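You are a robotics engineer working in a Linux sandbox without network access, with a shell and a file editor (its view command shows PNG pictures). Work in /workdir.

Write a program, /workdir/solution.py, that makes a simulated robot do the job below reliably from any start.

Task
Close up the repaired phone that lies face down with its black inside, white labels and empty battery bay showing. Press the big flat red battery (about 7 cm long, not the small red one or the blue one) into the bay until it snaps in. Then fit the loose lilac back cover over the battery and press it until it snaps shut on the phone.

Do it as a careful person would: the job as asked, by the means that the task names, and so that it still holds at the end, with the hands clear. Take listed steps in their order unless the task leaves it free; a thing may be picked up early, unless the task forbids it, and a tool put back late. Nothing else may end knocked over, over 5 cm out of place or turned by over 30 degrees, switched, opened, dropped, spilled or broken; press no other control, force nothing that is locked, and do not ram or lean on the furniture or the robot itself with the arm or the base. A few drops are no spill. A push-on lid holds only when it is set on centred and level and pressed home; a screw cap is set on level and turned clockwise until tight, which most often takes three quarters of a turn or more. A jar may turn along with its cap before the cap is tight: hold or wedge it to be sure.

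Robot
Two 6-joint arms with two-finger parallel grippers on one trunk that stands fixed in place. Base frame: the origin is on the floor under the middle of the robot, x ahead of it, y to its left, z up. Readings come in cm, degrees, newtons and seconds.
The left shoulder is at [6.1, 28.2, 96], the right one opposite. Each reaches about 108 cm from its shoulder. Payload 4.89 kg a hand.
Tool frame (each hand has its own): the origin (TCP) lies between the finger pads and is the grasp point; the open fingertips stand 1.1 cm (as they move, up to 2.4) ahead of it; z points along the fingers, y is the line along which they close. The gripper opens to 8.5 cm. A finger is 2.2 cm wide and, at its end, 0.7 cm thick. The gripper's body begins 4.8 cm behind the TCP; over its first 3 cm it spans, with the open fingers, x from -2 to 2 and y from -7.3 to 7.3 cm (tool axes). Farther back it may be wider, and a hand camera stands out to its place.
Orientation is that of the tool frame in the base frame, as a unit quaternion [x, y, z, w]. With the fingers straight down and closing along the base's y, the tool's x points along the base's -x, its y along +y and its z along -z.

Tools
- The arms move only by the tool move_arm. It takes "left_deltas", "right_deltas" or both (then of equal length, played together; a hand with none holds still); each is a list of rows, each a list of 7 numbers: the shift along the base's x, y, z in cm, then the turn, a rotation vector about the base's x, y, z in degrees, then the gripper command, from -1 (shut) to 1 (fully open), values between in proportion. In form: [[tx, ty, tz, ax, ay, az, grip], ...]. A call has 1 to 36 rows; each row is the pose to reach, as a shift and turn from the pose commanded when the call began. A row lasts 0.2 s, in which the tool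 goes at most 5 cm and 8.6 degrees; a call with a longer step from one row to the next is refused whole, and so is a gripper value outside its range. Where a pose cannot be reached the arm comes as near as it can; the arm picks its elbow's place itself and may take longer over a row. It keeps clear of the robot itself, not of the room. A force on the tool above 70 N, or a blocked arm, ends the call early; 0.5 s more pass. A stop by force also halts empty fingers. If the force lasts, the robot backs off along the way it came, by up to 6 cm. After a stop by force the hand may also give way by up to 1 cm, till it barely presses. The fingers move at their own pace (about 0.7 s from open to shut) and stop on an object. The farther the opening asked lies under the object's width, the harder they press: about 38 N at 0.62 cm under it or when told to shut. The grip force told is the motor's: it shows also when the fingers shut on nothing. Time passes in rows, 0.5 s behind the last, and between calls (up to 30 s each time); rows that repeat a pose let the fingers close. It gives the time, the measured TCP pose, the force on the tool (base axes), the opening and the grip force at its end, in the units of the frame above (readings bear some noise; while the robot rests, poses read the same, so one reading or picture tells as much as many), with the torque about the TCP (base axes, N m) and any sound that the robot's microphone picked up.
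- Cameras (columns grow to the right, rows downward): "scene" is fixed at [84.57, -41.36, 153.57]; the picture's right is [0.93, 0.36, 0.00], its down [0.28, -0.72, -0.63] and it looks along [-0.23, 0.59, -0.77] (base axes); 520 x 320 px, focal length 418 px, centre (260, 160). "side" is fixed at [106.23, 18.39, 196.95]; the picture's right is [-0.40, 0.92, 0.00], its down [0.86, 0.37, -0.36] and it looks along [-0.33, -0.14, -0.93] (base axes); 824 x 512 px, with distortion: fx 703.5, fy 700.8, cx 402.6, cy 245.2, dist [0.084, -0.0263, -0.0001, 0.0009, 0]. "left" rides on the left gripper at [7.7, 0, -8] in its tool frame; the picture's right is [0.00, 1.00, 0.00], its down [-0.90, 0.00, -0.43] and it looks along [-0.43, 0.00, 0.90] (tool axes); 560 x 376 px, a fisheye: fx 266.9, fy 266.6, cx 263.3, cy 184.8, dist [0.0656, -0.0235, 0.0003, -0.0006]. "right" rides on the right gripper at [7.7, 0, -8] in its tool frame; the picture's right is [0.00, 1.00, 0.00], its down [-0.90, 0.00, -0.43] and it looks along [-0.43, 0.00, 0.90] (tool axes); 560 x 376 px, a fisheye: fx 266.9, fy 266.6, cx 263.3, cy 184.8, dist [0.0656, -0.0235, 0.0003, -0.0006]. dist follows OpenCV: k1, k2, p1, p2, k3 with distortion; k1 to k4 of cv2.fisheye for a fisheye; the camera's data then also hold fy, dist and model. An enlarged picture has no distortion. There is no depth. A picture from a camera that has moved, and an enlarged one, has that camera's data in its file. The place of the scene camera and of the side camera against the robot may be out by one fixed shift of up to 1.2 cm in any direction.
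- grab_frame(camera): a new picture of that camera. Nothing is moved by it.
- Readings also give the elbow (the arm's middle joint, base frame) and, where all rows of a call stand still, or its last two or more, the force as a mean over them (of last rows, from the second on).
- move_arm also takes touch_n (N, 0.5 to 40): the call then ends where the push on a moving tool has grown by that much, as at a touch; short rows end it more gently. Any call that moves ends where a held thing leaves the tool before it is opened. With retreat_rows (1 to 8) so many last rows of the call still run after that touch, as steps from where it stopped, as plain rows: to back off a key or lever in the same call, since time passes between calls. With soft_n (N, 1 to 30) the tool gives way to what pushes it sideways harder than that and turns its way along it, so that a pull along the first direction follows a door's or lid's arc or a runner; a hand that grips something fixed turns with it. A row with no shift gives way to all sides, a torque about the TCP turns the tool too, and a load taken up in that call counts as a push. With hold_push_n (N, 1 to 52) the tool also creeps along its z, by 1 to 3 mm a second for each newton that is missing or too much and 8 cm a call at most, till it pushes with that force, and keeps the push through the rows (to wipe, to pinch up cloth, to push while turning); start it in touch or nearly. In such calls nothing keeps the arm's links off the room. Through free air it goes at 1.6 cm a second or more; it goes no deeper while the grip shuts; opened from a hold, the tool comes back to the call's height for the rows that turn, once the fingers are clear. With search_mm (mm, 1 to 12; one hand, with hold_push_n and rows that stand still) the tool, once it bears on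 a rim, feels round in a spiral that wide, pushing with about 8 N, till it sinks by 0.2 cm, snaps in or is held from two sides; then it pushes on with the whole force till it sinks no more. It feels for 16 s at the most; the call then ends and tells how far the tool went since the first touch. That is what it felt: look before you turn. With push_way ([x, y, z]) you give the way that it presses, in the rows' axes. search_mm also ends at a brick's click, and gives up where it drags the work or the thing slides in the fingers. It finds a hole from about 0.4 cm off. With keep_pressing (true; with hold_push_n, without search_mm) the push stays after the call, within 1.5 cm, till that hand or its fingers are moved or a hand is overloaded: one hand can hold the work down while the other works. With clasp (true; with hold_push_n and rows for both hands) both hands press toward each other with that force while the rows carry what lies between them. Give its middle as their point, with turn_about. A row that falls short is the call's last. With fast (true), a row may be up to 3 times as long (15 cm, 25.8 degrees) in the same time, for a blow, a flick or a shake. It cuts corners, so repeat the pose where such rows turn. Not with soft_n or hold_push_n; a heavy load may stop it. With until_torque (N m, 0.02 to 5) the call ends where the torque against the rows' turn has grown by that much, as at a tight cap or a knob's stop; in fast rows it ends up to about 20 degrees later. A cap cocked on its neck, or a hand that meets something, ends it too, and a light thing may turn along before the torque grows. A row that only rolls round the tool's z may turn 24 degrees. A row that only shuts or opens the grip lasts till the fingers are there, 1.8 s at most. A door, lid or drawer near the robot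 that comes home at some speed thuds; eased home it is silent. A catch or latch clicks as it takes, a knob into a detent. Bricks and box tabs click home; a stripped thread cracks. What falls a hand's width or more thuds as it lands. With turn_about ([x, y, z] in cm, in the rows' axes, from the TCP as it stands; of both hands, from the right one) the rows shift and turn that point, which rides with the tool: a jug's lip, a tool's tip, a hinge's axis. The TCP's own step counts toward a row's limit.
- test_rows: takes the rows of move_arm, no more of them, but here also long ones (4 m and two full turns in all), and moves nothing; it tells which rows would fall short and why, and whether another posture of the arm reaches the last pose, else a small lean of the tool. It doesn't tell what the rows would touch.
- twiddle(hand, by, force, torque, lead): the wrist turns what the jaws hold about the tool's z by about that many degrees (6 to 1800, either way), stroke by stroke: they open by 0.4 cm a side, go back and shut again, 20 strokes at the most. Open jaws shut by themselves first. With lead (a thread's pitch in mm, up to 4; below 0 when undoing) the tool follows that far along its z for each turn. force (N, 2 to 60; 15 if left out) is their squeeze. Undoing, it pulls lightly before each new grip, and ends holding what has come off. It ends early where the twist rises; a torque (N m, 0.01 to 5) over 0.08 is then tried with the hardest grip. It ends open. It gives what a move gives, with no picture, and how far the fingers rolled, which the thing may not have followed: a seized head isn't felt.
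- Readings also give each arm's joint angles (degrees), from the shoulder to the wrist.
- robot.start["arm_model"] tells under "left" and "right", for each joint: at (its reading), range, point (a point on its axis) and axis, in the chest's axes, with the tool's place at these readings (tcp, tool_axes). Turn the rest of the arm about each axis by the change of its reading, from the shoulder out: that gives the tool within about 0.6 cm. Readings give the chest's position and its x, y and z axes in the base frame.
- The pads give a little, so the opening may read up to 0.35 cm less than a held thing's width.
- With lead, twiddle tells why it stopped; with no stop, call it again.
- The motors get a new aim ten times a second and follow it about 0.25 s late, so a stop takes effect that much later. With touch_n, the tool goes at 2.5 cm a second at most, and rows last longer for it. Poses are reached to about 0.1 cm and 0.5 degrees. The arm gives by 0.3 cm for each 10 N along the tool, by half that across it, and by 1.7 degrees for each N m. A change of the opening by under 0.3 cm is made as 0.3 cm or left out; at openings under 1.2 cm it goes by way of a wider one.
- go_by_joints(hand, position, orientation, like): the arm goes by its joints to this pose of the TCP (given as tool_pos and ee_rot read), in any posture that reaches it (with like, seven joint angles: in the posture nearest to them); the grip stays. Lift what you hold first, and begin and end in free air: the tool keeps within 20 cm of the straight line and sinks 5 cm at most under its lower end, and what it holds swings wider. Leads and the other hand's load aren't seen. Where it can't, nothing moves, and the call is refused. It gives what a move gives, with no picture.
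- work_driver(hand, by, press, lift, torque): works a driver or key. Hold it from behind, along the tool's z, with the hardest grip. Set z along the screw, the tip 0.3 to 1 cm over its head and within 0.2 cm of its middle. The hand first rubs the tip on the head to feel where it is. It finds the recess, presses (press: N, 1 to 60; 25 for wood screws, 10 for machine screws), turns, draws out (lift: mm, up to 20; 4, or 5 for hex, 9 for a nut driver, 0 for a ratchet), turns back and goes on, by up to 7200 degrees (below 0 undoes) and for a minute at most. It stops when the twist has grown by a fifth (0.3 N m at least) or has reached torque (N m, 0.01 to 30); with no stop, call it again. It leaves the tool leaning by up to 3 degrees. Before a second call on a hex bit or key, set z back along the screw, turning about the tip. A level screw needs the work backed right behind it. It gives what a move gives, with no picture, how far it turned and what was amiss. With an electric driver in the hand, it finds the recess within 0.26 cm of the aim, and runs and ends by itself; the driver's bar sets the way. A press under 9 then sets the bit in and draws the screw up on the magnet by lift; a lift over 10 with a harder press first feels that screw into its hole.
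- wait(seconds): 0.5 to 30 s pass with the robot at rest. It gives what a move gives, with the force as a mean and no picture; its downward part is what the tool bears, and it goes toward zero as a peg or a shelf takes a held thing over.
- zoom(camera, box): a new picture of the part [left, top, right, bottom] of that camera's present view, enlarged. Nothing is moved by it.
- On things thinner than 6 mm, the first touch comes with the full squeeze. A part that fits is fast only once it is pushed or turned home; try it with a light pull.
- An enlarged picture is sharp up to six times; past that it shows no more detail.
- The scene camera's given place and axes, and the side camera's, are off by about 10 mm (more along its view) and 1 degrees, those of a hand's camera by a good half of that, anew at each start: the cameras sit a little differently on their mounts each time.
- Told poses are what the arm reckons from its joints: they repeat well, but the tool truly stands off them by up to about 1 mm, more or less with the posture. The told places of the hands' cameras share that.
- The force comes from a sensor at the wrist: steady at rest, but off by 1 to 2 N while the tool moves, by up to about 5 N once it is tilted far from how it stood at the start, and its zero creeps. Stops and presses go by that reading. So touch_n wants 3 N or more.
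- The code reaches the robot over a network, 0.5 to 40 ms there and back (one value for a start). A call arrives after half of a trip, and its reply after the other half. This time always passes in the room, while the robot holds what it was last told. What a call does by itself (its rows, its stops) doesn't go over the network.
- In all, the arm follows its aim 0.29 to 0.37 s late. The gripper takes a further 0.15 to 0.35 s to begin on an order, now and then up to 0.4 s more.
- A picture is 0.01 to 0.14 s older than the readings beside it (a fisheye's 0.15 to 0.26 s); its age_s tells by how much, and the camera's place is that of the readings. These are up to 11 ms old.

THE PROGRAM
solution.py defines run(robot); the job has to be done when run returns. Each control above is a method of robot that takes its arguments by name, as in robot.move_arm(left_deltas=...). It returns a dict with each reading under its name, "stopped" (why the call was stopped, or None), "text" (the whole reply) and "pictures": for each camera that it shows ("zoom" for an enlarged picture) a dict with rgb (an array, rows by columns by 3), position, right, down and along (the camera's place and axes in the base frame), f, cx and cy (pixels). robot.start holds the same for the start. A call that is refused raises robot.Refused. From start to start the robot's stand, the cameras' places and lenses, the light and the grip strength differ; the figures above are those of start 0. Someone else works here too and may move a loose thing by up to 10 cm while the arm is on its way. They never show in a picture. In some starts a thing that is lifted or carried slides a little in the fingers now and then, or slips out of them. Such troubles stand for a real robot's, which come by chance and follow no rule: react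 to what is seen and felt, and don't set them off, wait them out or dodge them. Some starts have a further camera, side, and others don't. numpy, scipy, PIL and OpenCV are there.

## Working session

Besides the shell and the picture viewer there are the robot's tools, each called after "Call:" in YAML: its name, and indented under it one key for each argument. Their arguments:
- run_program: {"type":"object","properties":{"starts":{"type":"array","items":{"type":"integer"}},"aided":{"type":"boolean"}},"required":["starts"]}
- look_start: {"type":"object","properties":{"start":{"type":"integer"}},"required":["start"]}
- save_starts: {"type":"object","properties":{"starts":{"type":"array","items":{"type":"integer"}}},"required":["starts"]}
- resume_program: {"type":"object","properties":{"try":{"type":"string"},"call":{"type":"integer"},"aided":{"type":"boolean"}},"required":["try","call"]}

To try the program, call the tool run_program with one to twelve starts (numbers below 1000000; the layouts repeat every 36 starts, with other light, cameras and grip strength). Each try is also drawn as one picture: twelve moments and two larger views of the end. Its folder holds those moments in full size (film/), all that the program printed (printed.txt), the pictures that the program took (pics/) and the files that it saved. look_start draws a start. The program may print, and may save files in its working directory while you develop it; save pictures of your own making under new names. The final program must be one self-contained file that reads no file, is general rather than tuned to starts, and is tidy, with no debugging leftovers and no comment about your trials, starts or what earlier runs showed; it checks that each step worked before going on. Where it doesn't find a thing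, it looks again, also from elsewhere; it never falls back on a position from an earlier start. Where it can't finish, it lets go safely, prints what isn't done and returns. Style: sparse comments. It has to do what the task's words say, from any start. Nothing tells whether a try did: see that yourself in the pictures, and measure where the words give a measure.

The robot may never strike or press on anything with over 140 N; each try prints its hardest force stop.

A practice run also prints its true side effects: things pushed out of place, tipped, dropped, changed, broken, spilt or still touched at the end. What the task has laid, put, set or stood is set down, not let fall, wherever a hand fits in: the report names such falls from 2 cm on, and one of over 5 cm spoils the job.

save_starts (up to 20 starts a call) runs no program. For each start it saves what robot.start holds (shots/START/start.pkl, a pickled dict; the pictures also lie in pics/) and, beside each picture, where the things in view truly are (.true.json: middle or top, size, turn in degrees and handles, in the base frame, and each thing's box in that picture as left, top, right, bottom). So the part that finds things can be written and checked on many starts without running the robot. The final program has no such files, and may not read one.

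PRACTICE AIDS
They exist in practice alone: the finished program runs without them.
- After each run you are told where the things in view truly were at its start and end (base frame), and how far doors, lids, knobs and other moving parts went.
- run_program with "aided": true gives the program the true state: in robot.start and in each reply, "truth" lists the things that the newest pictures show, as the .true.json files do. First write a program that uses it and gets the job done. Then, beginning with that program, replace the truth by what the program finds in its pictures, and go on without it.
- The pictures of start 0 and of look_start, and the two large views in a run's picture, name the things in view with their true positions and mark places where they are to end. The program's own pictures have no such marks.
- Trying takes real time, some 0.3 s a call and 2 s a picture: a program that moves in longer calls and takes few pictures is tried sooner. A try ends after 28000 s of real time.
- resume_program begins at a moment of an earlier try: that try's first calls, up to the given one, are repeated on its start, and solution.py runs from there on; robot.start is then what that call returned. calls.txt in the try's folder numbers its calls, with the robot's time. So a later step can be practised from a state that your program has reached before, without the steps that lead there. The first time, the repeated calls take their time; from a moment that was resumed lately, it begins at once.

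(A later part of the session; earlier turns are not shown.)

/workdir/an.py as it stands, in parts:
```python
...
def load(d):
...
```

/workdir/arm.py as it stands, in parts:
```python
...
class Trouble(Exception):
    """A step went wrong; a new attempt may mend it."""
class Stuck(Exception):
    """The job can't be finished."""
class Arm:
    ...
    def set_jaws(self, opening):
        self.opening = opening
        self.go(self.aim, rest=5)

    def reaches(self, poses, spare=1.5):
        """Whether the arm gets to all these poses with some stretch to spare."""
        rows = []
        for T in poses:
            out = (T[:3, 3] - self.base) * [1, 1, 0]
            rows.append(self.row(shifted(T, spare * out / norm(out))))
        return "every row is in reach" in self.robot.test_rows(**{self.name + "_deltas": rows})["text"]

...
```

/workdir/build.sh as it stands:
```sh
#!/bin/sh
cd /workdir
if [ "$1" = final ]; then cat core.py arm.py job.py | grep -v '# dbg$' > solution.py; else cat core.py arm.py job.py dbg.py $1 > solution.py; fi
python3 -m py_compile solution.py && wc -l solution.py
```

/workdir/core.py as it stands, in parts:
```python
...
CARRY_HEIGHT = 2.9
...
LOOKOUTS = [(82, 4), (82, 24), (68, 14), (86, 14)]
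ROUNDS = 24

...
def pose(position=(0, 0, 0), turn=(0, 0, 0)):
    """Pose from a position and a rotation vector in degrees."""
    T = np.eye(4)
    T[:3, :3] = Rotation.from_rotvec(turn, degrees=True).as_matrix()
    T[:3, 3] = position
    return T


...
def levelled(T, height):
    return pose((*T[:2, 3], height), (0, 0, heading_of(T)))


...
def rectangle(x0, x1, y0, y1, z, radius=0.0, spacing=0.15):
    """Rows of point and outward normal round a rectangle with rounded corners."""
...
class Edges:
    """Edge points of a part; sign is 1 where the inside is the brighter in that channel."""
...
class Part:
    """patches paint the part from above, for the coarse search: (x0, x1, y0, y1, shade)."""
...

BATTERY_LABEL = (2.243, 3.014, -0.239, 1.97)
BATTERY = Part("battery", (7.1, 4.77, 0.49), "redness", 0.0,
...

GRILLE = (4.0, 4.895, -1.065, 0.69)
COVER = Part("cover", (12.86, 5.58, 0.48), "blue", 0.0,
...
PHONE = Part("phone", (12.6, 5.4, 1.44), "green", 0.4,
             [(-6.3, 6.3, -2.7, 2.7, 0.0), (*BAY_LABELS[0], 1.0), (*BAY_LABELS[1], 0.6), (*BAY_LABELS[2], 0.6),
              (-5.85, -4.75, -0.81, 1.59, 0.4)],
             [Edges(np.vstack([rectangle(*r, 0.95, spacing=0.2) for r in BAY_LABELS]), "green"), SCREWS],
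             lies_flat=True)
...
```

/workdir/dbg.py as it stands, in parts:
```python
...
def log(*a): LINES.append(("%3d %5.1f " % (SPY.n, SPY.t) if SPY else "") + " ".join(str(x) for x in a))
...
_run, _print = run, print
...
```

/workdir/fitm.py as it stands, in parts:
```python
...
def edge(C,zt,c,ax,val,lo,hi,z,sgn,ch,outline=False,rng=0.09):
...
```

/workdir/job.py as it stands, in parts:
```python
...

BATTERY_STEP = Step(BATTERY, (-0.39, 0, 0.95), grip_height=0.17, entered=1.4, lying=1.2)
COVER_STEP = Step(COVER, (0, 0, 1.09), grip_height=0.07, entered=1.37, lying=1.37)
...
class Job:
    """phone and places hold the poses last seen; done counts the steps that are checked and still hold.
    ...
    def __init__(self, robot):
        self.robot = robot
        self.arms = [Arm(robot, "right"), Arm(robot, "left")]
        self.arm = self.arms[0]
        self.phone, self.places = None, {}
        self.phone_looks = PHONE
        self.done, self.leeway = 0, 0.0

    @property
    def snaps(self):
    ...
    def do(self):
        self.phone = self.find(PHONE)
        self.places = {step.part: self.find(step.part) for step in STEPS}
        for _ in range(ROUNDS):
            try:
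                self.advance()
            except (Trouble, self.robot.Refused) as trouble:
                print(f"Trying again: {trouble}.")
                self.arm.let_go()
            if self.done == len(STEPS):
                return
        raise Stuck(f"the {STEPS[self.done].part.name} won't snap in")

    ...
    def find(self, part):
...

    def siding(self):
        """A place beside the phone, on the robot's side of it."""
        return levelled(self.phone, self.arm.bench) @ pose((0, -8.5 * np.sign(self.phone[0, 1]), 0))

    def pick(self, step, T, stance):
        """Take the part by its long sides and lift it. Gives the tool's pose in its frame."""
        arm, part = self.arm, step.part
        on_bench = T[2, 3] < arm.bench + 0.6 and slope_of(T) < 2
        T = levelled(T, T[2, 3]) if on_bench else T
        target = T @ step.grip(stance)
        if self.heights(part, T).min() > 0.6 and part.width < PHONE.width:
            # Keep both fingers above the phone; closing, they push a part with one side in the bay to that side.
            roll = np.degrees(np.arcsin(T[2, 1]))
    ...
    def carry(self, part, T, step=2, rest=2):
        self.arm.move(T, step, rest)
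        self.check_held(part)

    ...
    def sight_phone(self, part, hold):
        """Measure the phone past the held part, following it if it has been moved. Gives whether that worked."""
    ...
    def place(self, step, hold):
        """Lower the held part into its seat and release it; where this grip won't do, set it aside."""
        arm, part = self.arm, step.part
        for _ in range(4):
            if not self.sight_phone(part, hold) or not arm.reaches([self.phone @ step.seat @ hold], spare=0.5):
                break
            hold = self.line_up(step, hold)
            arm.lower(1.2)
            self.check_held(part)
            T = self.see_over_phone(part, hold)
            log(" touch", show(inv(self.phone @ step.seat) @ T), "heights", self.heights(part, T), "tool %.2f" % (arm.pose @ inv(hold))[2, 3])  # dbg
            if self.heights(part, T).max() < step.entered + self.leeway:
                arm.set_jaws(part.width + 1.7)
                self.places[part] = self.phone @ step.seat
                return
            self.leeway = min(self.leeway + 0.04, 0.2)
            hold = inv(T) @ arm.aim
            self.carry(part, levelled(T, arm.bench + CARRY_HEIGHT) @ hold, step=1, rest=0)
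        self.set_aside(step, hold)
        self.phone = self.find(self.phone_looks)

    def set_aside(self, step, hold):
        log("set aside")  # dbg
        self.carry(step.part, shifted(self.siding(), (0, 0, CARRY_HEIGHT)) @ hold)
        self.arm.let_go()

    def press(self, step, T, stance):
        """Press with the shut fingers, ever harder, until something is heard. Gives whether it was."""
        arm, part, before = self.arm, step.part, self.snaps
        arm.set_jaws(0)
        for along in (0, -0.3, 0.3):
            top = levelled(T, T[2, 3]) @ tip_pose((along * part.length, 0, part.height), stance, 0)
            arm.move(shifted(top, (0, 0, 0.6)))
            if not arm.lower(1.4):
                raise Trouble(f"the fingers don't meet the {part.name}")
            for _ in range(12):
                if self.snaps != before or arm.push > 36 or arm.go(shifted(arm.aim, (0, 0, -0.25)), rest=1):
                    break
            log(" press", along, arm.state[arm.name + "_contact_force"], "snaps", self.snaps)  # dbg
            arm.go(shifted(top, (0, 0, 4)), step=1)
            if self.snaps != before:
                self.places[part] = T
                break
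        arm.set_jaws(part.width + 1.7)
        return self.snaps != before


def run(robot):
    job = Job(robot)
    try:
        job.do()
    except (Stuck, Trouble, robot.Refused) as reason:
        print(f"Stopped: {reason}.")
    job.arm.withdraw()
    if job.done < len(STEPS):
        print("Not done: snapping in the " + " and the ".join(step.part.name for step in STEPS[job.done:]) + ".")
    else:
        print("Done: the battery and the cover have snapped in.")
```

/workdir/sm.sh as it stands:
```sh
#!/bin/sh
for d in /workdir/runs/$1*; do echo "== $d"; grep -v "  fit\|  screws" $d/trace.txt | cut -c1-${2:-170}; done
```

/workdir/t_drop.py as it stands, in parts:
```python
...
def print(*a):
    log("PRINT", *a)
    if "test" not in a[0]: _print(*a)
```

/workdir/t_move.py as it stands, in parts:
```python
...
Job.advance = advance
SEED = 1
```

```bash
cd /workdir && python3 - <<'E'
c=open('core.py').read()
a=c.index("BATTERY_LABEL = "); b=c.index("GRILLE = ")
c=c[:a]+'''BATTERY_TOP = (-3.568, 3.568, -2.387, 2.387)
BATTERY_LABEL = (2.254, 3.029, -0.24, 1.98)
BATTERY = Part("battery", (7.13, 4.77, 0.49), "redness", 0.0,
               [(*BATTERY_TOP, 1.0), (*BATTERY_LABEL, 0.0), (-2.9, -2.2, -1.6, 1.6, 0.4)],
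               [Edges(rectangle(*BATTERY_TOP, 0.48, spacing=0.2), "redness", outline=True),
                Edges(rectangle(*BATTERY_LABEL, 0.51, spacing=0.1), "green"),
                Edges(rectangle(-0.992, 0.43, -0.941, 0.941, 0.51, radius=0.2), "green")])

'''+c[b:]
open('core.py','w').write(c)
j=open('job.py').read()
j=j.replace("(-0.39, 0, 0.95)","(-0.39, 0, 0.96)")
j=j.replace("self.phone, self.places = None, {}","self.phone, self.first_place, self.places = None, None, {}")
j=j.replace("        self.phone = self.find(PHONE)\n","        self.phone = self.first_place = self.find(PHONE)\n")
a=j.index("    def siding(self)"); b=j.index("    def pick(self")
j=j[:a]+'''    def siding(self):
        """A place beside the phone: on the robot's side, unless the phone has come nearer to the bench's edge."""
        sides = [levelled(self.phone, self.arm.bench) @ pose((0, y, 0)) for y in (-8.5, 8.5)]
        return min(sides, key=lambda T: abs(T[0, 3] - self.first_place[0, 3] + 4))

'''+j[b:]
j=j.replace('''            if not self.sight_phone(part, hold) or not arm.reaches([self.phone @ step.seat @ hold], spare=0.5):
                break
''','''            if not self.sight_phone(part, hold):
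                self.set_aside(step, hold)
                self.phone = self.find(self.phone_looks)
                return
            if not arm.reaches([self.phone @ step.seat @ hold], spare=0.5):
                break
''').replace('''        self.set_aside(step, hold)
        self.phone = self.find(self.phone_looks)

''','''        self.set_aside(step, hold)

''')
open('job.py','w').write(j)
E
sed -n '/def place/,/def press/p' job.py; sed -i 's/^SEED = 1/SEED = 1/' t_move.py; ./build.sh t_move.py
```

```text
    def place(self, step, hold):
        """Lower the held part into its seat and release it; where this grip won't do, set it aside."""
        arm, part = self.arm, step.part
        for _ in range(4):
            if not self.sight_phone(part, hold):
                self.set_aside(step, hold)
                self.phone = self.find(self.phone_looks)
                return
            if not arm.reaches([self.phone @ step.seat @ hold], spare=0.5):
                break
            hold = self.line_up(step, hold)
            arm.lower(1.2)
            self.check_held(part)
            T = self.see_over_phone(part, hold)
            log(" touch", show(inv(self.phone @ step.seat) @ T), "heights", self.heights(part, T), "tool %.2f" % (arm.pose @ inv(hold))[2, 3])  # dbg
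            if self.heights(part, T).max() < step.entered + self.leeway:
                arm.set_jaws(part.width + 1.7)
                self.places[part] = self.phone @ step.seat
                return
            self.leeway = min(self.leeway + 0.04, 0.2)
            hold = inv(T) @ arm.aim
            self.carry(part, levelled(T, arm.bench + CARRY_HEIGHT) @ hold, step=1, rest=0)
        self.set_aside(step, hold)

    def set_aside(self, step, hold):
        log("set aside")  # dbg
        self.carry(step.part, shifted(self.siding(), (0, 0, CARRY_HEIGHT)) @ hold)
        self.arm.let_go()

    def press(self, step, T, stance):
886 solution.py
```

Call:
run_program:
  starts: [4,16,17,18,19,20]
  aided: true

```text
start 4: the program ran to its end; ended at 272 s after 195 calls; force stops 0; side effects: phone was pushed out of place; picture: runs/029_start4/film.png
truly, at the start (base frame, cm): rear housing middle [89.0, 5.0, 79.1], turned -90.0 degrees; back cover middle [89.0, 22.0, 78.2], turned -90.0 degrees; phone battery middle [89.0, -12.0, 78.2], turned -90.0 degrees; keypad phone middle [89.0, 5.0, 78.4], turned -90.0 degrees
truly, at the end (base frame, cm): rear housing middle [92.6, -0.5, 79.1], turned -80.0 degrees; back cover middle [92.6, -0.5, 79.3], turned -80.0 degrees; phone battery middle [92.7, -0.9, 79.2], turned -80.0 degrees; keypad phone middle [92.6, -0.5, 78.4], turned -80.0 degrees
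truly, parts that move: station heat knob turns from -120 (shut) to 120 (open) degrees: -120 at the start, -120 to -120 on the way, -120 at the end; station power switch turns from -10 (shut) to 10 (open) degrees: -10 at the start, -10 to -10 on the way, -10 at the end
test moved battery at round 0 to [ 93.503 -19.403  77.972] h90.25 s0.00
test moved cover at round 0 to [80.965 25.679 77.934] h107.40 s0.00
test moved phone at round 3 to [92.63  -0.73  77.934] h100.05 s0.00
Done: the battery and the cover have snapped in.

start 16: the program ran to its end; ended at 247 s after 196 calls; force stops 0; side effects: phone was pushed out of place; picture: runs/029_start16/film.png
truly, at the start (base frame, cm): rear housing middle [89.0, 5.0, 79.1], turned -90.0 degrees; phone battery middle [89.0, -12.0, 78.2], turned -90.0 degrees; keypad phone middle [89.0, 5.0, 78.4], turned -90.0 degrees; back cover middle [89.0, 22.0, 78.2], turned -90.0 degrees; soldering iron middle [106.5, -27.4, 81.1], turned 0.0 degrees; iron rest middle [106.5, -26.5, 80.0], turned -90.0 degrees
truly, at the end (base frame, cm): rear housing middle [90.2, 10.5, 79.1], turned -93.0 degrees; phone battery middle [90.2, 10.1, 79.2], turned -93.0 degrees; back cover middle [90.2, 10.5, 79.3], turned -93.0 degrees; keypad phone middle [90.2, 10.5, 78.4], turned -93.0 degrees; soldering iron middle [106.5, -27.4, 81.1], turned 0.0 degrees; iron rest middle [106.5, -26.5, 80.0], turned -90.0 degrees
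truly, parts that move: station heat knob turns from -120 (shut) to 120 (open) degrees: -120 at the start, -120 to -120 on the way, -120 at the end; station power switch turns from -10 (shut) to 10 (open) degrees: -10 at the start, -10 to -10 on the way, -10 at the end
test moved battery at round 0 to [ 85.272 -17.394  77.94 ] h78.69 s0.00
test moved cover at round 0 to [79.692 20.336 78.166] h99.41 s0.00
test moved phone at round 2 to [90.251 10.482 78.166] h87.14 s0.00
Done: the battery and the cover have snapped in.

start 17: the program ran to its end; ended at 331 s after 232 calls; force stops 0; side effects: phone was pushed out of place; picture: runs/029_start17/film.png
truly, at the start (base frame, cm): rear housing middle [89.0, 0.0, 79.1], turned -90.0 degrees; phone battery middle [89.0, -17.0, 78.2], turned -90.0 degrees
truly, at the end (base frame, cm): rear housing middle [80.2, 0.1, 79.1], turned -67.0 degrees; back cover middle [80.2, 0.1, 79.3], turned -67.0 degrees; phone battery middle [80.4, -0.3, 79.2], turned -67.0 degrees; keypad phone middle [80.2, 0.1, 78.4], turned -67.0 degrees
truly, parts that move: station heat knob turns from -120 (shut) to 120 (open) degrees: -120 at the start, -120 to -120 on the way, -120 at the end; station power switch turns from -10 (shut) to 10 (open) degrees: -10 at the start, -10 to -10 on the way, -10 at the end
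test moved battery at round 0 to [ 93.786 -23.89   77.938] h72.03 s0.00
Trying again: stopped in row 5 (right hand): the held thing left the tool; the commanded pose is now the measured one.
Trying again: stopped in row 6 (right hand): the held thing left the tool; the commanded pose is now the measured one.
Trying again: stopped in row 6 (right hand): the held thing left the tool; the commanded pose is now the measured one.
test moved phone at round 3 to [80.11   0.106 78.278] h112.59 s0.00
Trying again: stopped in row 6 (right hand): the held thing left the tool; the commanded pose is now the measured one.
Trying again: stopped in row 5 (right hand): the held thing left the tool; the commanded pose is now the measured one.
Trying again: stopped in row 3 (left hand): the held thing left the tool; the commanded pose is now the measured one.
Done: the battery and the cover have snapped in.

start 18: the program ran to its end; ended at 204 s after 142 calls; force stops 0; side effects: phone was pushed out of place; picture: runs/029_start18/film.png
truly, at the start (base frame, cm): rear housing middle [89.0, 5.0, 79.1], turned -90.0 degrees; back cover middle [89.0, 22.0, 78.2], turned -90.0 degrees; keypad phone middle [89.0, 5.0, 78.4], turned -90.0 degrees
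truly, at the end (base frame, cm): rear housing middle [84.4, 9.3, 79.1], turned -71.0 degrees; back cover middle [84.4, 9.3, 79.3], turned -71.0 degrees; phone battery middle [84.6, 8.9, 79.2], turned -71.0 degrees; keypad phone middle [84.4, 9.3, 78.4], turned -71.0 degrees
truly, parts that move: station heat knob turns from -120 (shut) to 120 (open) degrees: -120 at the start, -120 to -120 on the way, -120 at the end; station power switch turns from -10 (shut) to 10 (open) degrees: -10 at the start, -10 to -10 on the way, -10 at the end
test moved phone at round 0 to [80.521  5.202 77.82 ] h108.24 s0.00
test moved phone at round 4 to [84.458  9.37  77.947] h109.19 s0.00
Done: the battery and the cover have snapped in.

start 19: the program ran to its end; ended at 306 s after 257 calls; force stops 0; side effects: phone was pushed out of place; picture: runs/029_start19/film.png
truly, at the start (base frame, cm): rear housing middle [89.0, 0.0, 79.1], turned -90.0 degrees; phone battery middle [89.0, -17.0, 78.2], turned -90.0 degrees; back cover middle [89.0, 17.0, 78.2], turned -90.0 degrees; speaker board middle [102.5, -45.0, 78.1], turned -90.0 degrees; soldering iron middle [106.5, -32.4, 81.1], turned 0.0 degrees; keypad phone middle [89.0, 0.0, 78.4], turned -90.0 degrees; iron rest middle [106.5, -31.5, 80.0], turned -90.0 degrees
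truly, at the end (base frame, cm): rear housing middle [93.9, -6.6, 79.1], turned -76.0 degrees; phone battery middle [94.0, -7.0, 79.2], turned -76.0 degrees; back cover middle [93.9, -6.6, 79.3], turned -76.0 degrees; keypad phone middle [93.9, -6.6, 78.4], turned -76.0 degrees; speaker board middle [102.5, -45.0, 78.1], turned -90.0 degrees; soldering iron middle [106.5, -32.4, 81.1], turned 0.0 degrees; iron rest middle [106.5, -31.5, 80.0], turned -90.0 degrees
truly, parts that move: station heat knob turns from -120 (shut) to 120 (open) degrees: -120 at the start, -120 to -120 on the way, -120 at the end; station power switch turns from -10 (shut) to 10 (open) degrees: -10 at the start, -10 to -10 on the way, -10 at the end
test moved battery at round 0 to [ 91.943 -21.484  77.981] h75.48 s0.00
test moved cover at round 0 to [93.954 18.686 77.944] h90.77 s0.00
Trying again: stopped in row 6 (right hand): the held thing left the tool; the commanded pose is now the measured one.
Trying again: stopped in row 3 (right hand): the held thing left the tool; the commanded pose is now the measured one.
Trying again: stopped in row 3 (right hand): the held thing left the tool; the commanded pose is now the measured one.
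test moved phone at round 4 to [93.998 -7.019 77.944] h103.86 s0.00
Done: the battery and the cover have snapped in.

start 20: the program ran to its end; ended at 220 s after 159 calls; force stops 0; side effects: phone was pushed out of place; picture: runs/029_start20/film.png
truly, at the start (base frame, cm): rear housing middle [89.0, 5.0, 79.1], turned -90.0 degrees; phone battery middle [89.0, -12.0, 78.2], turned -90.0 degrees; back cover middle [89.0, 22.0, 78.2], turned -90.0 degrees; keypad phone middle [89.0, 5.0, 78.4], turned -90.0 degrees
truly, at the end (base frame, cm): rear housing middle [85.7, -3.7, 79.1], turned -80.0 degrees; back cover middle [85.7, -3.7, 79.3], turned -80.0 degrees; phone battery middle [85.8, -4.1, 79.2], turned -80.0 degrees; keypad phone middle [85.7, -3.7, 78.4], turned -80.0 degrees
truly, parts that move: station heat knob turns from -120 (shut) to 120 (open) degrees: -120 at the start, -120 to -120 on the way, -120 at the end; station power switch turns from -10 (shut) to 10 (open) degrees: -10 at the start, -10 to -10 on the way, -10 at the end
test moved cover at round 0 to [85.425 30.047 78.144] h83.21 s0.00
test moved phone at round 3 to [85.546 -3.542 78.144] h100.22 s0.00
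Done: the battery and the cover have snapped in.
```

```bash
cd /workdir && ./sm.sh 029_start17 140 | grep -v "found\|stance\|hover\|survey" | sed -n 2,34p; python3 - <<'E'
import pickle,glob
L=pickle.load(open('/workdir/runs/029_start17/log.pkl','rb'))
for n,(name,kw,r) in enumerate(L,1):
    if r.get('stopped') and 'left the tool' in r['stopped']:
        a='left' if 'left_deltas' in kw else 'right'; p=L[n-2][2]
        k=n-2
        while L[k][0]!='move_arm': k-=1
        p=L[k][2]
        print(n,len(kw[a+'_deltas']),[round(v,1) for v in kw[a+'_deltas'][-1]],r['stopped'][:16],'dt %.1f'%(r['t']-p['t']),p[a+'_tool_pos'],r[a+'_tool_pos'],p[a+'_width'],p[a+'_gripper_force'])
E
```

```text
 27  48.9 TESTMOVE battery [ 93.786 -23.89   77.938] h72.03 s0.00
 36  59.3 above [ 93.835 -23.914  78.048] h71.97 s0.33 heights [0.092 0.119 0.1   0.127] [([93.8, -24.0, 78.2], -108.0, 0)]
 38  64.0 bench seen 78.05 felt 78.01 True
 41  68.8 PRINT Trying again: stopped in row 5 (right hand): the held thing left the tool; the commanded pose is now the measured one.
 48  76.5 above [ 93.886 -24.001  77.983] h72.49 s0.14 heights [-0.041 -0.031 -0.032 -0.022] [([93.8, -24.1, 78.2], -108.0, 0)]
 50  81.3 bench seen 77.98 felt 78.03 True
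 54  86.3 lifted [ 93.889 -24.007  80.862] h72.53 s0.37 4.76 17.6
 56  88.2 PRINT Trying again: stopped in row 6 (right hand): the held thing left the tool; the commanded pose is now the measured one.
 63  95.8 above [ 92.489 -18.384  78.042] h76.61 s0.06 heights [0.012 0.017 0.01  0.014] [([92.4, -18.5, 78.2], -103.0, 0)]
 65 100.6 bench seen 78.04 felt 78.03 True
 69 105.4 lifted [ 92.466 -18.439  80.843] h76.61 s0.31 4.76 16.7
 71 107.2 PRINT Trying again: stopped in row 6 (right hand): the held thing left the tool; the commanded pose is now the measured one.
 94 149.4 TESTMOVE phone [80.11   0.106 78.278] h112.59 s0.00
103 165.8 above [ 91.295 -13.688  78.007] h81.94 s0.16 heights [-0.023 -0.011 -0.033 -0.021] [([91.2, -13.7, 78.2], -98.0, 0)]
105 170.6 bench seen 78.01 felt 78.03 True
109 175.9 lifted [ 91.27  -13.681  80.887] h81.92 s0.38 4.76 17.3
111 177.5 PRINT Trying again: stopped in row 6 (right hand): the held thing left the tool; the commanded pose is now the measured one.
118 185.5 above [90.003 -7.177 78.045] h88.07 s0.17 heights [0.012 0.025 0.002 0.015] [([89.9, -7.3, 78.2], -92.0, 0)]
120 190.4 bench seen 78.04 felt 78.01 True
124 195.3 lifted [90.078 -7.216 80.898] h88.05 s0.33 4.76 17.7
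129 197.1 phone [80.18   0.155 77.973] h112.65 s0.00 z -0.04 [([80.1, 0.1, 79.1], -67.0, 0)]
131 202.0 PRINT Trying again: stopped in row 5 (right hand): the held thing left the tool; the commanded pose is now the measured one.
138 210.7 above [84.772 -5.402 79.201] h108.77 s19.05 heights [-0.024  0.086  2.297  2.407] [([84.7, -5.6, 79.4], -71.0, 19)]
143 218.7 lifted [84.786 -5.318 80.96 ] h109.02 s0.61 4.76 16.9
146 220.5 phone [80.203  0.201 77.973] h112.99 s0.00 z -0.04 [([80.2, 0.1, 79.1], -67.0, 0)]
156 229.5  touch [ 0.027 -0.003  0.317] h0.17 s0.24 heights [1.283 1.299 1.266 1.282] tool 79.28
160 233.6 above [80.336 -0.187 78.937] h112.91 s0.47 heights [0.941 0.962 0.892 0.913] [([80.3, -0.3, 79.2], -67.0, 0)]
165 242.9  press 0 [-2.7, -0.5, 9.7] snaps 1
170 248.9 above [80.359 -0.184 78.928] h112.88 s0.37 heights [0.916 0.943 0.893 0.92 ] [([80.3, -0.3, 79.2], -67.0, 0)]
171 248.9 bay [-0.401  0.008  0.941] h-0.11 s0.39
176 258.4 above [88.941 17.123 78.292] h89.97 s0.41 heights [ 0.058  0.061 -0.033 -0.03 ] [([89.0, 17.0, 78.2], -90.0, 0)]
178 263.4 bench seen 78.29 felt 78.04 True
182 268.5 lifted [88.965 17.128 80.924] h89.95 s0.41 5.57 17.6
41 5 [0.0, 0.0, 2.9, -0.0, -0.0, 0.0, 0.0] stopped in row 5 dt 1.4 [93.9, -23.77, 80.48] [93.9, -23.77, 83.38] 4.76 17.9
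56 12 [-4.9, 18.6, 0.1, 0.4, 0.1, 17.6, 0.0] stopped in row 6 dt 1.9 [93.88, -23.88, 83.41] [91.25, -13.63, 83.53] 4.76 17.6
71 9 [-3.5, 13.0, 0.1, 0.3, 0.0, 13.5, 0.0] stopped in row 6 dt 1.8 [92.5, -18.24, 83.41] [89.99, -8.83, 83.43] 4.76 16.7
111 7 [-2.3, 8.3, 0.0, 0.4, 0.0, 8.2, 0.0] stopped in row 6 dt 1.6 [91.3, -13.45, 83.41] [89.03, -5.25, 83.55] 4.76 17.3
131 6 [-6.8, 0.4, 0.0, 0.0, 0.0, 22.5, 0.0] stopped in row 5 dt 4.9 [88.9, -5.19, 83.45] [82.15, -4.76, 83.39] 4.76 17.2
187 3 [1.8, -4.5, -0.0, -0.0, -0.0, 0.0, 0.2] stopped in row 3 dt 1.6 [78.14, 5.06, 83.21] [79.88, 0.62, 83.2] 5.57 17.6
```

```bash
cd /workdir && python3 - <<'E'
j=open('job.py').read()
j=j.replace("        self.done, self.leeway = 0, 0.0\n\n    @property","        self.done, self.leeway, self.silent_presses = 0, 0.0, 0\n\n    @property")
j=j.replace('''                self.places[part] = T
                break
        arm.set_jaws(part.width + 1.7)
        return self.snaps != before
''','''                self.places[part] = T
                break
        else:
            self.silent_presses += 1
        arm.set_jaws(part.width + 1.7)
        if self.silent_presses > 3:
            raise Stuck(f"no snap is heard from the {part.name}")
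        return self.snaps != before
''')
j=j.replace("    except (Stuck, Trouble, robot.Refused) as reason:","    except Exception as reason:")
open('job.py','w').write(j)
E
sed -i 's/^ROUNDS = 24/ROUNDS = 40/' core.py
cat > t_pop.py <<'E'
_line_up, _press = Job.line_up, Job.press
S = {"n": 0}
def line_up(self, step, hold):
    if step is not COVER_STEP or S["n"]: return _line_up(self, step, hold)
    S["n"] = 1
    T = levelled(self.phone @ step.seat, self.arm.bench + CARRY_HEIGHT) @ pose((-np.sign(hold[0, 0]) * (self.robot.start["left_tool_pos"][0] * 10 % 7), 0.5, 0), (0, 0, 5))
    self.carry(step.part, T @ hold); self.arm.set_jaws(step.part.width + 1.0)
    self.arm.snaps -= 1
    raise Trouble("test pop")
def press(self, step, T, stance):
    if S["n"] == 1 and step is BATTERY_STEP:
        S["n"] = 2; self.arm.snaps += 1; self.places[BATTERY] = T; _print("test battery pressed again"); return True
    return _press(self, step, T, stance)
Job.line_up, Job.press = line_up, press
E
./build.sh t_pop.py
```

```text
867 solution.py
```

Call:
run_program:
  starts: [21,22,12]
  aided: true

```text
start 21: the program ran to its end; ended at 196 s after 149 calls; force stops 0; side effects: none; picture: runs/030_start21/film.png
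truly, at the start (base frame, cm): rear housing middle [89.0, 0.0, 79.1], turned -90.0 degrees; phone battery middle [89.0, -17.0, 78.2], turned -90.0 degrees; keypad phone middle [89.0, 0.0, 78.4], turned -90.0 degrees; back cover middle [89.0, 17.0, 78.2], turned -90.0 degrees
truly, at the end (base frame, cm): rear housing middle [89.0, 0.0, 79.1], turned -90.0 degrees; phone battery middle [89.0, -0.4, 79.2], turned -90.0 degrees; back cover middle [89.0, 0.0, 79.3], turned -90.0 degrees; keypad phone middle [89.0, 0.0, 78.4], turned -90.0 degrees
truly, parts that move: station heat knob turns from -120 (shut) to 120 (open) degrees: -120 at the start, -120 to -120 on the way, -120 at the end; station power switch turns from -10 (shut) to 10 (open) degrees: -10 at the start, -10 to -10 on the way, -10 at the end
Trying again: test pop.
test battery pressed again
Done: the battery and the cover have snapped in.

start 22: the program ran to its end; ended at 204 s after 155 calls; force stops 0; side effects: none; picture: runs/030_start22/film.png
truly, at the start (base frame, cm): rear housing middle [89.0, 5.0, 79.1], turned -90.0 degrees; back cover middle [89.0, 22.0, 78.2], turned -90.0 degrees
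truly, at the end (base frame, cm): rear housing middle [89.0, 5.0, 79.1], turned -90.0 degrees
truly, parts that move: station heat knob turns from -120 (shut) to 120 (open) degrees: -120 at the start, -120 to -120 on the way, -120 at the end; station power switch turns from -10 (shut) to 10 (open) degrees: -10 at the start, -10 to -10 on the way, -10 at the end
Trying again: test pop.
test battery pressed again
Done: the battery and the cover have snapped in.

start 12: the program ran to its end; ended at 203 s after 149 calls; force stops 0; side effects: none; picture: runs/030_start12/film.png
truly, at the start (base frame, cm): rear housing middle [84.0, 5.0, 79.1], turned -90.0 degrees; back cover middle [84.0, 22.0, 78.2], turned -90.0 degrees; earphone bud middle [104.6, 52.1, 107.8], turned -91.0 degrees; USB cable plug middle [106.8, 52.8, 89.8], turned -92.0 degrees; phone battery middle [84.0, -12.0, 78.2], turned -90.0 degrees; USB cable middle [107.0, 53.2, 111.8]; earphone middle [105.0, 52.5, 119.2]; USB cable middle [108.9, 53.8, 110.1]
truly, at the end (base frame, cm): rear housing middle [84.0, 5.0, 79.1], turned -90.0 degrees; earphone bud middle [104.6, 52.1, 107.8], turned -91.0 degrees; USB cable plug middle [106.8, 52.8, 89.8], turned -92.0 degrees; USB cable middle [107.0, 53.2, 111.8]; earphone middle [105.0, 52.5, 119.2]; back cover middle [84.0, 5.0, 79.3], turned -90.0 degrees; USB cable middle [108.9, 53.8, 110.1]; phone battery middle [84.0, 4.6, 79.2], turned -90.0 degrees; USB cable plug middle [108.9, 53.0, 86.3], turned -100.0 degrees; keypad phone middle [84.0, 5.0, 78.4], turned -90.0 degrees
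truly, parts that move: station heat knob turns from -120 (shut) to 120 (open) degrees: -120 at the start, -120 to -120 on the way, -120 at the end; station power switch turns from -10 (shut) to 10 (open) degrees: -10 at the start, -10 to -10 on the way, -10 at the end
Trying again: test pop.
test battery pressed again
Done: the battery and the cover have snapped in.
```

View /workdir/runs/030_start22/film.png

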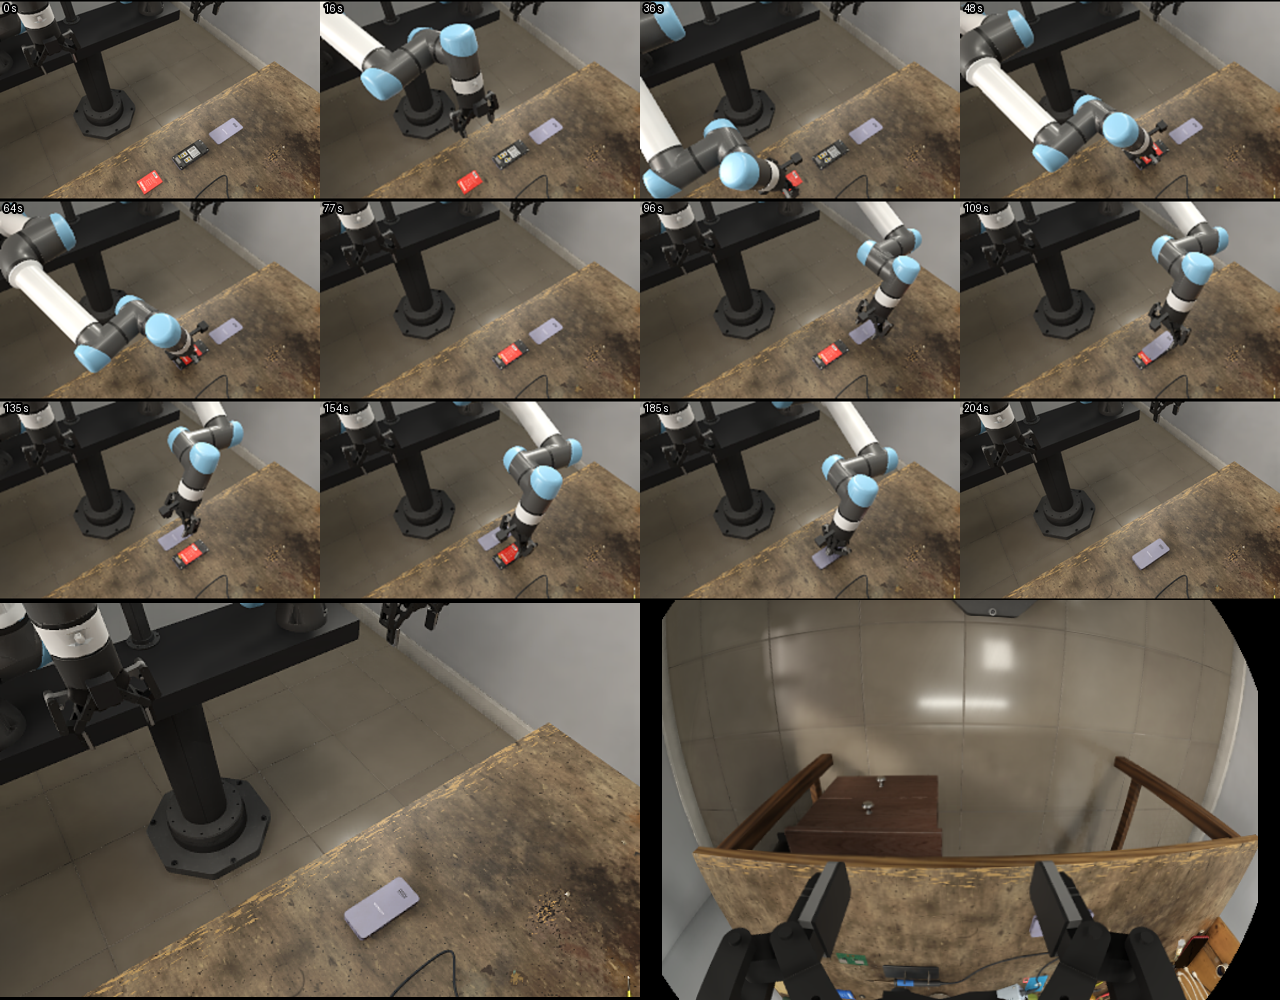

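```bash
cd /workdir && ./build.sh && ls runs/030_start22 runs/030_start22/film; du -sh runs
```

```text
853 solution.py
runs/030_start22:
calls.txt
film
film.png
log.pkl
pics
printed.txt
solution.py
trace.txt

runs/030_start22/film:
00_0s.png
01_16s.png
02_36s.png
03_48s.png
04_64s.png
05_77s.png
06_96s.png
07_109s.png
08_135s.png
09_154s.png
10_185s.png
11_204s.png
4.4G	runs
```

Call:
run_program:
  starts: [100,101,102,103,104,105,106,107,108,109,110,111]

```text
start 100: the program ran to its end; ended at 140 s after 108 calls; force stops 0; side effects: none; picture: runs/031_start100/film.png
truly, at the start (base frame, cm): rear housing middle [89.0, 5.0, 79.1], turned -90.0 degrees; back cover middle [89.0, 22.0, 78.2], turned -90.0 degrees; phone battery middle [89.0, -12.0, 78.2], turned -90.0 degrees; keypad phone middle [89.0, 5.0, 78.4], turned -90.0 degrees
truly, at the end (base frame, cm): rear housing middle [89.1, 5.0, 79.1], turned -90.0 degrees; back cover middle [89.1, 5.0, 79.3], turned -90.0 degrees; housing screw middle [86.9, -0.8, 78.8], turned -90.0 degrees; phone battery middle [89.1, 4.6, 79.2], turned -90.0 degrees; keypad phone middle [89.1, 5.0, 78.4], turned -90.0 degrees; housing screw middle [91.2, -0.8, 78.8], turned -90.0 degrees
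truly, parts that move: station heat knob turns from -120 (shut) to 120 (open) degrees: -120 at the start, -120 to -120 on the way, -120 at the end; station power switch turns from -10 (shut) to 10 (open) degrees: -10 at the start, -10 to -10 on the way, -10 at the end
Done: the battery and the cover have snapped in.

start 101: the program ran to its end; ended at 135 s after 102 calls; force stops 0; side effects: none; picture: runs/031_start101/film.png
truly, at the start (base frame, cm): rear housing middle [89.0, 0.0, 79.1], turned -90.0 degrees; phone battery middle [89.0, -17.0, 78.2], turned -90.0 degrees
truly, at the end (base frame, cm): rear housing middle [89.1, 0.0, 79.1], turned -90.0 degrees
truly, parts that move: station heat knob turns from -120 (shut) to 120 (open) degrees: -120 at the start, -120 to -120 on the way, -120 at the end; station power switch turns from -10 (shut) to 10 (open) degrees: -10 at the start, -10 to -10 on the way, -10 at the end
Done: the battery and the cover have snapped in.

start 102: the program ran to its end; ended at 146 s after 109 calls; force stops 0; side effects: none; picture: runs/031_start102/film.png
truly, at the start (base frame, cm): rear housing middle [89.0, 5.0, 79.1], turned -90.0 degrees; back cover middle [89.0, 22.0, 78.2], turned -90.0 degrees; phone battery middle [89.0, -12.0, 78.2], turned -90.0 degrees; keypad phone middle [89.0, 5.0, 78.4], turned -90.0 degrees
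truly, at the end (base frame, cm): rear housing middle [89.1, 5.0, 79.1], turned -90.0 degrees; back cover middle [89.1, 5.0, 79.3], turned -90.0 degrees; phone battery middle [89.1, 4.6, 79.2], turned -90.0 degrees; keypad phone middle [89.1, 5.0, 78.4], turned -90.0 degrees
truly, parts that move: station heat knob turns from -120 (shut) to 120 (open) degrees: -120 at the start, -120 to -120 on the way, -120 at the end; station power switch turns from -10 (shut) to 10 (open) degrees: -10 at the start, -10 to -10 on the way, -10 at the end
Done: the battery and the cover have snapped in.

start 103: the program ran to its end; ended at 137 s after 103 calls; force stops 0; side effects: none; picture: runs/031_start103/film.png
truly, at the start (base frame, cm): rear housing middle [89.0, 0.0, 79.1], turned -90.0 degrees; phone battery middle [89.0, -17.0, 78.2], turned -90.0 degrees
truly, at the end (base frame, cm): rear housing middle [89.0, 0.1, 79.1], turned -90.0 degrees
truly, parts that move: station heat knob turns from -120 (shut) to 120 (open) degrees: -120 at the start, -120 to -120 on the way, -120 at the end; station power switch turns from -10 (shut) to 10 (open) degrees: -10 at the start, -10 to -10 on the way, -10 at the end
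Done: the battery and the cover have snapped in.

start 104: the program ran to its end; ended at 315 s after 235 calls; force stops 0; side effects: none; picture: runs/031_start104/film.png
truly, at the start (base frame, cm): rear housing middle [89.0, 0.0, 79.1], turned -90.0 degrees; phone battery middle [89.0, -17.0, 78.2], turned -90.0 degrees; back cover middle [89.0, 17.0, 78.2], turned -90.0 degrees
truly, at the end (base frame, cm): rear housing middle [89.0, 0.0, 79.1], turned -89.0 degrees
truly, parts that move: station heat knob turns from -120 (shut) to 120 (open) degrees: -120 at the start, -120 to -120 on the way, -120 at the end; station power switch turns from -10 (shut) to 10 (open) degrees: -10 at the start, -10 to -10 on the way, -10 at the end
Trying again: stopped in row 5 (right hand): the held thing left the tool; the commanded pose is now the measured one.
Trying again: stopped in row 8 (right hand): the held thing left the tool; the commanded pose is now the measured one.
Trying again: stopped in row 8 (left hand): the held thing left the tool; the commanded pose is now the measured one.
Trying again: stopped in row 7 (right hand): the held thing left the tool; the commanded pose is now the measured one.
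Done: the battery and the cover have snapped in.

start 105: the program ran to its end; ended at 193 s after 151 calls; force stops 0; side effects: none; picture: runs/031_start105/film.png
truly, at the start (base frame, cm): rear housing middle [89.0, 0.0, 79.1], turned -90.0 degrees; phone battery middle [89.0, -17.0, 78.2], turned -90.0 degrees; back cover middle [89.0, 17.0, 78.2], turned -90.0 degrees
truly, at the end (base frame, cm): rear housing middle [89.1, 0.0, 79.1], turned -90.0 degrees
truly, parts that move: station heat knob turns from -120 (shut) to 120 (open) degrees: -120 at the start, -120 to -120 on the way, -120 at the end; station power switch turns from -10 (shut) to 10 (open) degrees: -10 at the start, -10 to -10 on the way, -10 at the end
Trying again: stopped in row 5 (right hand): the held thing left the tool; the commanded pose is now the measured one.
Trying again: stopped in row 6 (right hand): the held thing left the tool; the commanded pose is now the measured one.
Trying again: stopped in row 4 (left hand): the held thing left the tool; the commanded pose is now the measured one.
Done: the battery and the cover have snapped in.

start 106: the program ran to its end; ended at 142 s after 107 calls; force stops 0; side effects: none; picture: runs/031_start106/film.png
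truly, at the start (base frame, cm): rear housing middle [89.0, 0.0, 79.1], turned -90.0 degrees; phone battery middle [89.0, -17.0, 78.2], turned -90.0 degrees; back cover middle [89.0, 17.0, 78.2], turned -90.0 degrees; keypad phone middle [89.0, 0.0, 78.4], turned -90.0 degrees
truly, at the end (base frame, cm): rear housing middle [89.1, 0.0, 79.1], turned -90.0 degrees; phone battery middle [89.1, -0.4, 79.2], turned -90.0 degrees; back cover middle [89.1, 0.0, 79.3], turned -90.0 degrees; keypad phone middle [89.1, 0.0, 78.4], turned -90.0 degrees; housing screw middle [86.9, 5.8, 78.8], turned -90.0 degrees
truly, parts that move: station heat knob turns from -120 (shut) to 120 (open) degrees: -120 at the start, -120 to -120 on the way, -120 at the end; station power switch turns from -10 (shut) to 10 (open) degrees: -10 at the start, -10 to -10 on the way, -10 at the end
Done: the battery and the cover have snapped in.

start 107: the program ran to its end; ended at 143 s after 106 calls; force stops 0; side effects: none; picture: runs/031_start107/film.png
truly, at the start (base frame, cm): rear housing middle [89.0, 0.0, 79.1], turned -90.0 degrees; back cover middle [89.0, 17.0, 78.2], turned -90.0 degrees; phone battery middle [89.0, -17.0, 78.2], turned -90.0 degrees; charging socket middle [105.5, 29.5, 78.1], turned -80.0 degrees; keypad phone middle [89.0, 0.0, 78.4], turned -90.0 degrees; charging socket middle [104.5, 47.6, 78.1], turned -40.0 degrees; USB cable plug middle [111.8, 47.8, 89.8], turned -92.0 degrees
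truly, at the end (base frame, cm): rear housing middle [89.1, 0.1, 79.1], turned -90.0 degrees; housing screw middle [86.9, 5.9, 78.8], turned -90.0 degrees; charging socket middle [105.5, 29.5, 78.1], turned -80.0 degrees; back cover middle [89.1, 0.1, 79.3], turned -90.0 degrees; phone battery middle [89.1, -0.3, 79.2], turned -90.0 degrees; keypad phone middle [89.1, 0.1, 78.4], turned -90.0 degrees; charging socket middle [104.5, 47.6, 78.1], turned -40.0 degrees; USB cable plug middle [111.8, 47.8, 89.8], turned -92.0 degrees
truly, parts that move: station heat knob turns from -120 (shut) to 120 (open) degrees: -120 at the start, -120 to -120 on the way, -120 at the end; station power switch turns from -10 (shut) to 10 (open) degrees: -10 at the start, -10 to -10 on the way, -10 at the end
Done: the battery and the cover have snapped in.

start 108: the program ran to its end; ended at 168 s after 119 calls; force stops 0; side effects: none; picture: runs/031_start108/film.png
truly, at the start (base frame, cm): rear housing middle [84.0, 5.0, 79.1], turned -90.0 degrees; back cover middle [84.0, 22.0, 78.2], turned -90.0 degrees; keypad phone middle [84.0, 5.0, 78.4], turned -90.0 degrees; charging socket middle [100.5, 34.5, 78.1], turned -80.0 degrees; phone battery middle [84.0, -12.0, 78.2], turned -90.0 degrees; charging socket middle [99.5, 52.6, 78.1], turned -40.0 degrees; earphone bud middle [104.6, 52.1, 107.8], turned -91.0 degrees
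truly, at the end (base frame, cm): rear housing middle [84.0, 5.0, 79.1], turned -90.0 degrees; back cover middle [84.0, 5.0, 79.3], turned -90.0 degrees; phone battery middle [84.0, 4.6, 79.2], turned -90.0 degrees; keypad phone middle [84.0, 5.0, 78.4], turned -90.0 degrees; charging socket middle [100.5, 34.5, 78.1], turned -80.0 degrees; charging socket middle [99.5, 52.6, 78.1], turned -40.0 degrees; earphone bud middle [104.6, 52.1, 107.8], turned -91.0 degrees
truly, parts that move: station heat knob turns from -120 (shut) to 120 (open) degrees: -120 at the start, -120 to -120 on the way, -120 at the end; station power switch turns from -10 (shut) to 10 (open) degrees: -10 at the start, -10 to -10 on the way, -10 at the end
Trying again: stopped in row 7 (left hand): the held thing left the tool; the commanded pose is now the measured one.
Done: the battery and the cover have snapped in.

start 109: the program ran to its end; ended at 174 s after 142 calls; force stops 0; side effects: none; picture: runs/031_start109/film.png
truly, at the start (base frame, cm): rear housing middle [89.0, 5.0, 79.1], turned -90.0 degrees; back cover middle [89.0, 22.0, 78.2], turned -90.0 degrees; phone battery middle [89.0, -12.0, 78.2], turned -90.0 degrees; keypad phone middle [89.0, 5.0, 78.4], turned -90.0 degrees
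truly, at the end (base frame, cm): rear housing middle [89.0, 5.0, 79.1], turned -90.0 degrees; phone battery middle [89.0, 4.6, 79.2], turned -90.0 degrees; back cover middle [89.0, 5.0, 79.3], turned -90.0 degrees; keypad phone middle [89.0, 5.0, 78.4], turned -90.0 degrees
truly, parts that move: station heat knob turns from -120 (shut) to 120 (open) degrees: -120 at the start, -120 to -120 on the way, -120 at the end; station power switch turns from -10 (shut) to 10 (open) degrees: -10 at the start, -10 to -10 on the way, -10 at the end
Trying again: stopped in row 5 (right hand): the held thing left the tool; the commanded pose is now the measured one.
Trying again: stopped in row 7 (left hand): the held thing left the tool; the commanded pose is now the measured one.
Done: the battery and the cover have snapped in.

start 110: the program ran to its end; ended at 139 s after 100 calls; force stops 0; side effects: none; picture: runs/031_start110/film.png
truly, at the start (base frame, cm): rear housing middle [89.0, 0.0, 79.1], turned -90.0 degrees; phone battery middle [89.0, -17.0, 78.2], turned -90.0 degrees; back cover middle [89.0, 17.0, 78.2], turned -90.0 degrees; keypad phone middle [89.0, 0.0, 78.4], turned -90.0 degrees
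truly, at the end (base frame, cm): rear housing middle [89.0, 0.0, 79.1], turned -90.0 degrees; phone battery middle [89.0, -0.4, 79.2], turned -90.0 degrees; back cover middle [89.0, 0.0, 79.3], turned -90.0 degrees; keypad phone middle [89.0, 0.0, 78.4], turned -90.0 degrees; housing screw middle [86.8, 5.9, 78.8], turned -90.0 degrees
truly, parts that move: station heat knob turns from -120 (shut) to 120 (open) degrees: -120 at the start, -120 to -120 on the way, -120 at the end; station power switch turns from -10 (shut) to 10 (open) degrees: -10 at the start, -10 to -10 on the way, -10 at the end
Done: the battery and the cover have snapped in.

start 111: the program ran to its end; ended at 142 s after 108 calls; force stops 0; side effects: none; picture: runs/031_start111/film.png
truly, at the start (base frame, cm): rear housing middle [84.0, 5.0, 79.1], turned -90.0 degrees; back cover middle [84.0, 22.0, 78.2], turned -90.0 degrees; phone battery middle [84.0, -12.0, 78.2], turned -90.0 degrees; earphone bud middle [104.6, 52.1, 107.8], turned -91.0 degrees; earphone end middle [105.7, 52.6, 116.1], turned 74.0 degrees; earphone middle [105.0, 52.5, 119.2]; USB cable middle [107.0, 53.2, 111.8]; USB cable end middle [108.1, 53.2, 116.3], turned -7.0 degrees; USB cable middle [108.9, 53.8, 110.1]
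truly, at the end (base frame, cm): rear housing middle [84.1, 5.0, 79.1], turned -90.0 degrees; earphone bud middle [104.6, 52.1, 107.8], turned -91.0 degrees; housing screw middle [81.9, -0.9, 78.8], turned -90.0 degrees; earphone end middle [105.7, 52.6, 116.1], turned 74.0 degrees; earphone middle [105.0, 52.5, 119.2]; USB cable middle [107.0, 53.2, 111.8]; housing screw middle [86.2, -0.9, 78.8], turned -90.0 degrees; charging socket middle [100.5, 34.5, 78.1], turned -80.0 degrees; back cover middle [84.1, 5.0, 79.3], turned -90.0 degrees; USB cable end middle [108.1, 53.2, 116.3], turned -7.0 degrees; USB cable middle [108.9, 53.8, 110.1]; phone battery middle [84.1, 4.6, 79.2], turned -91.0 degrees
truly, parts that move: station heat knob turns from -120 (shut) to 120 (open) degrees: -120 at the start, -120 to -120 on the way, -120 at the end; station power switch turns from -10 (shut) to 10 (open) degrees: -10 at the start, -10 to -10 on the way, -10 at the end
Done: the battery and the cover have snapped in.
```

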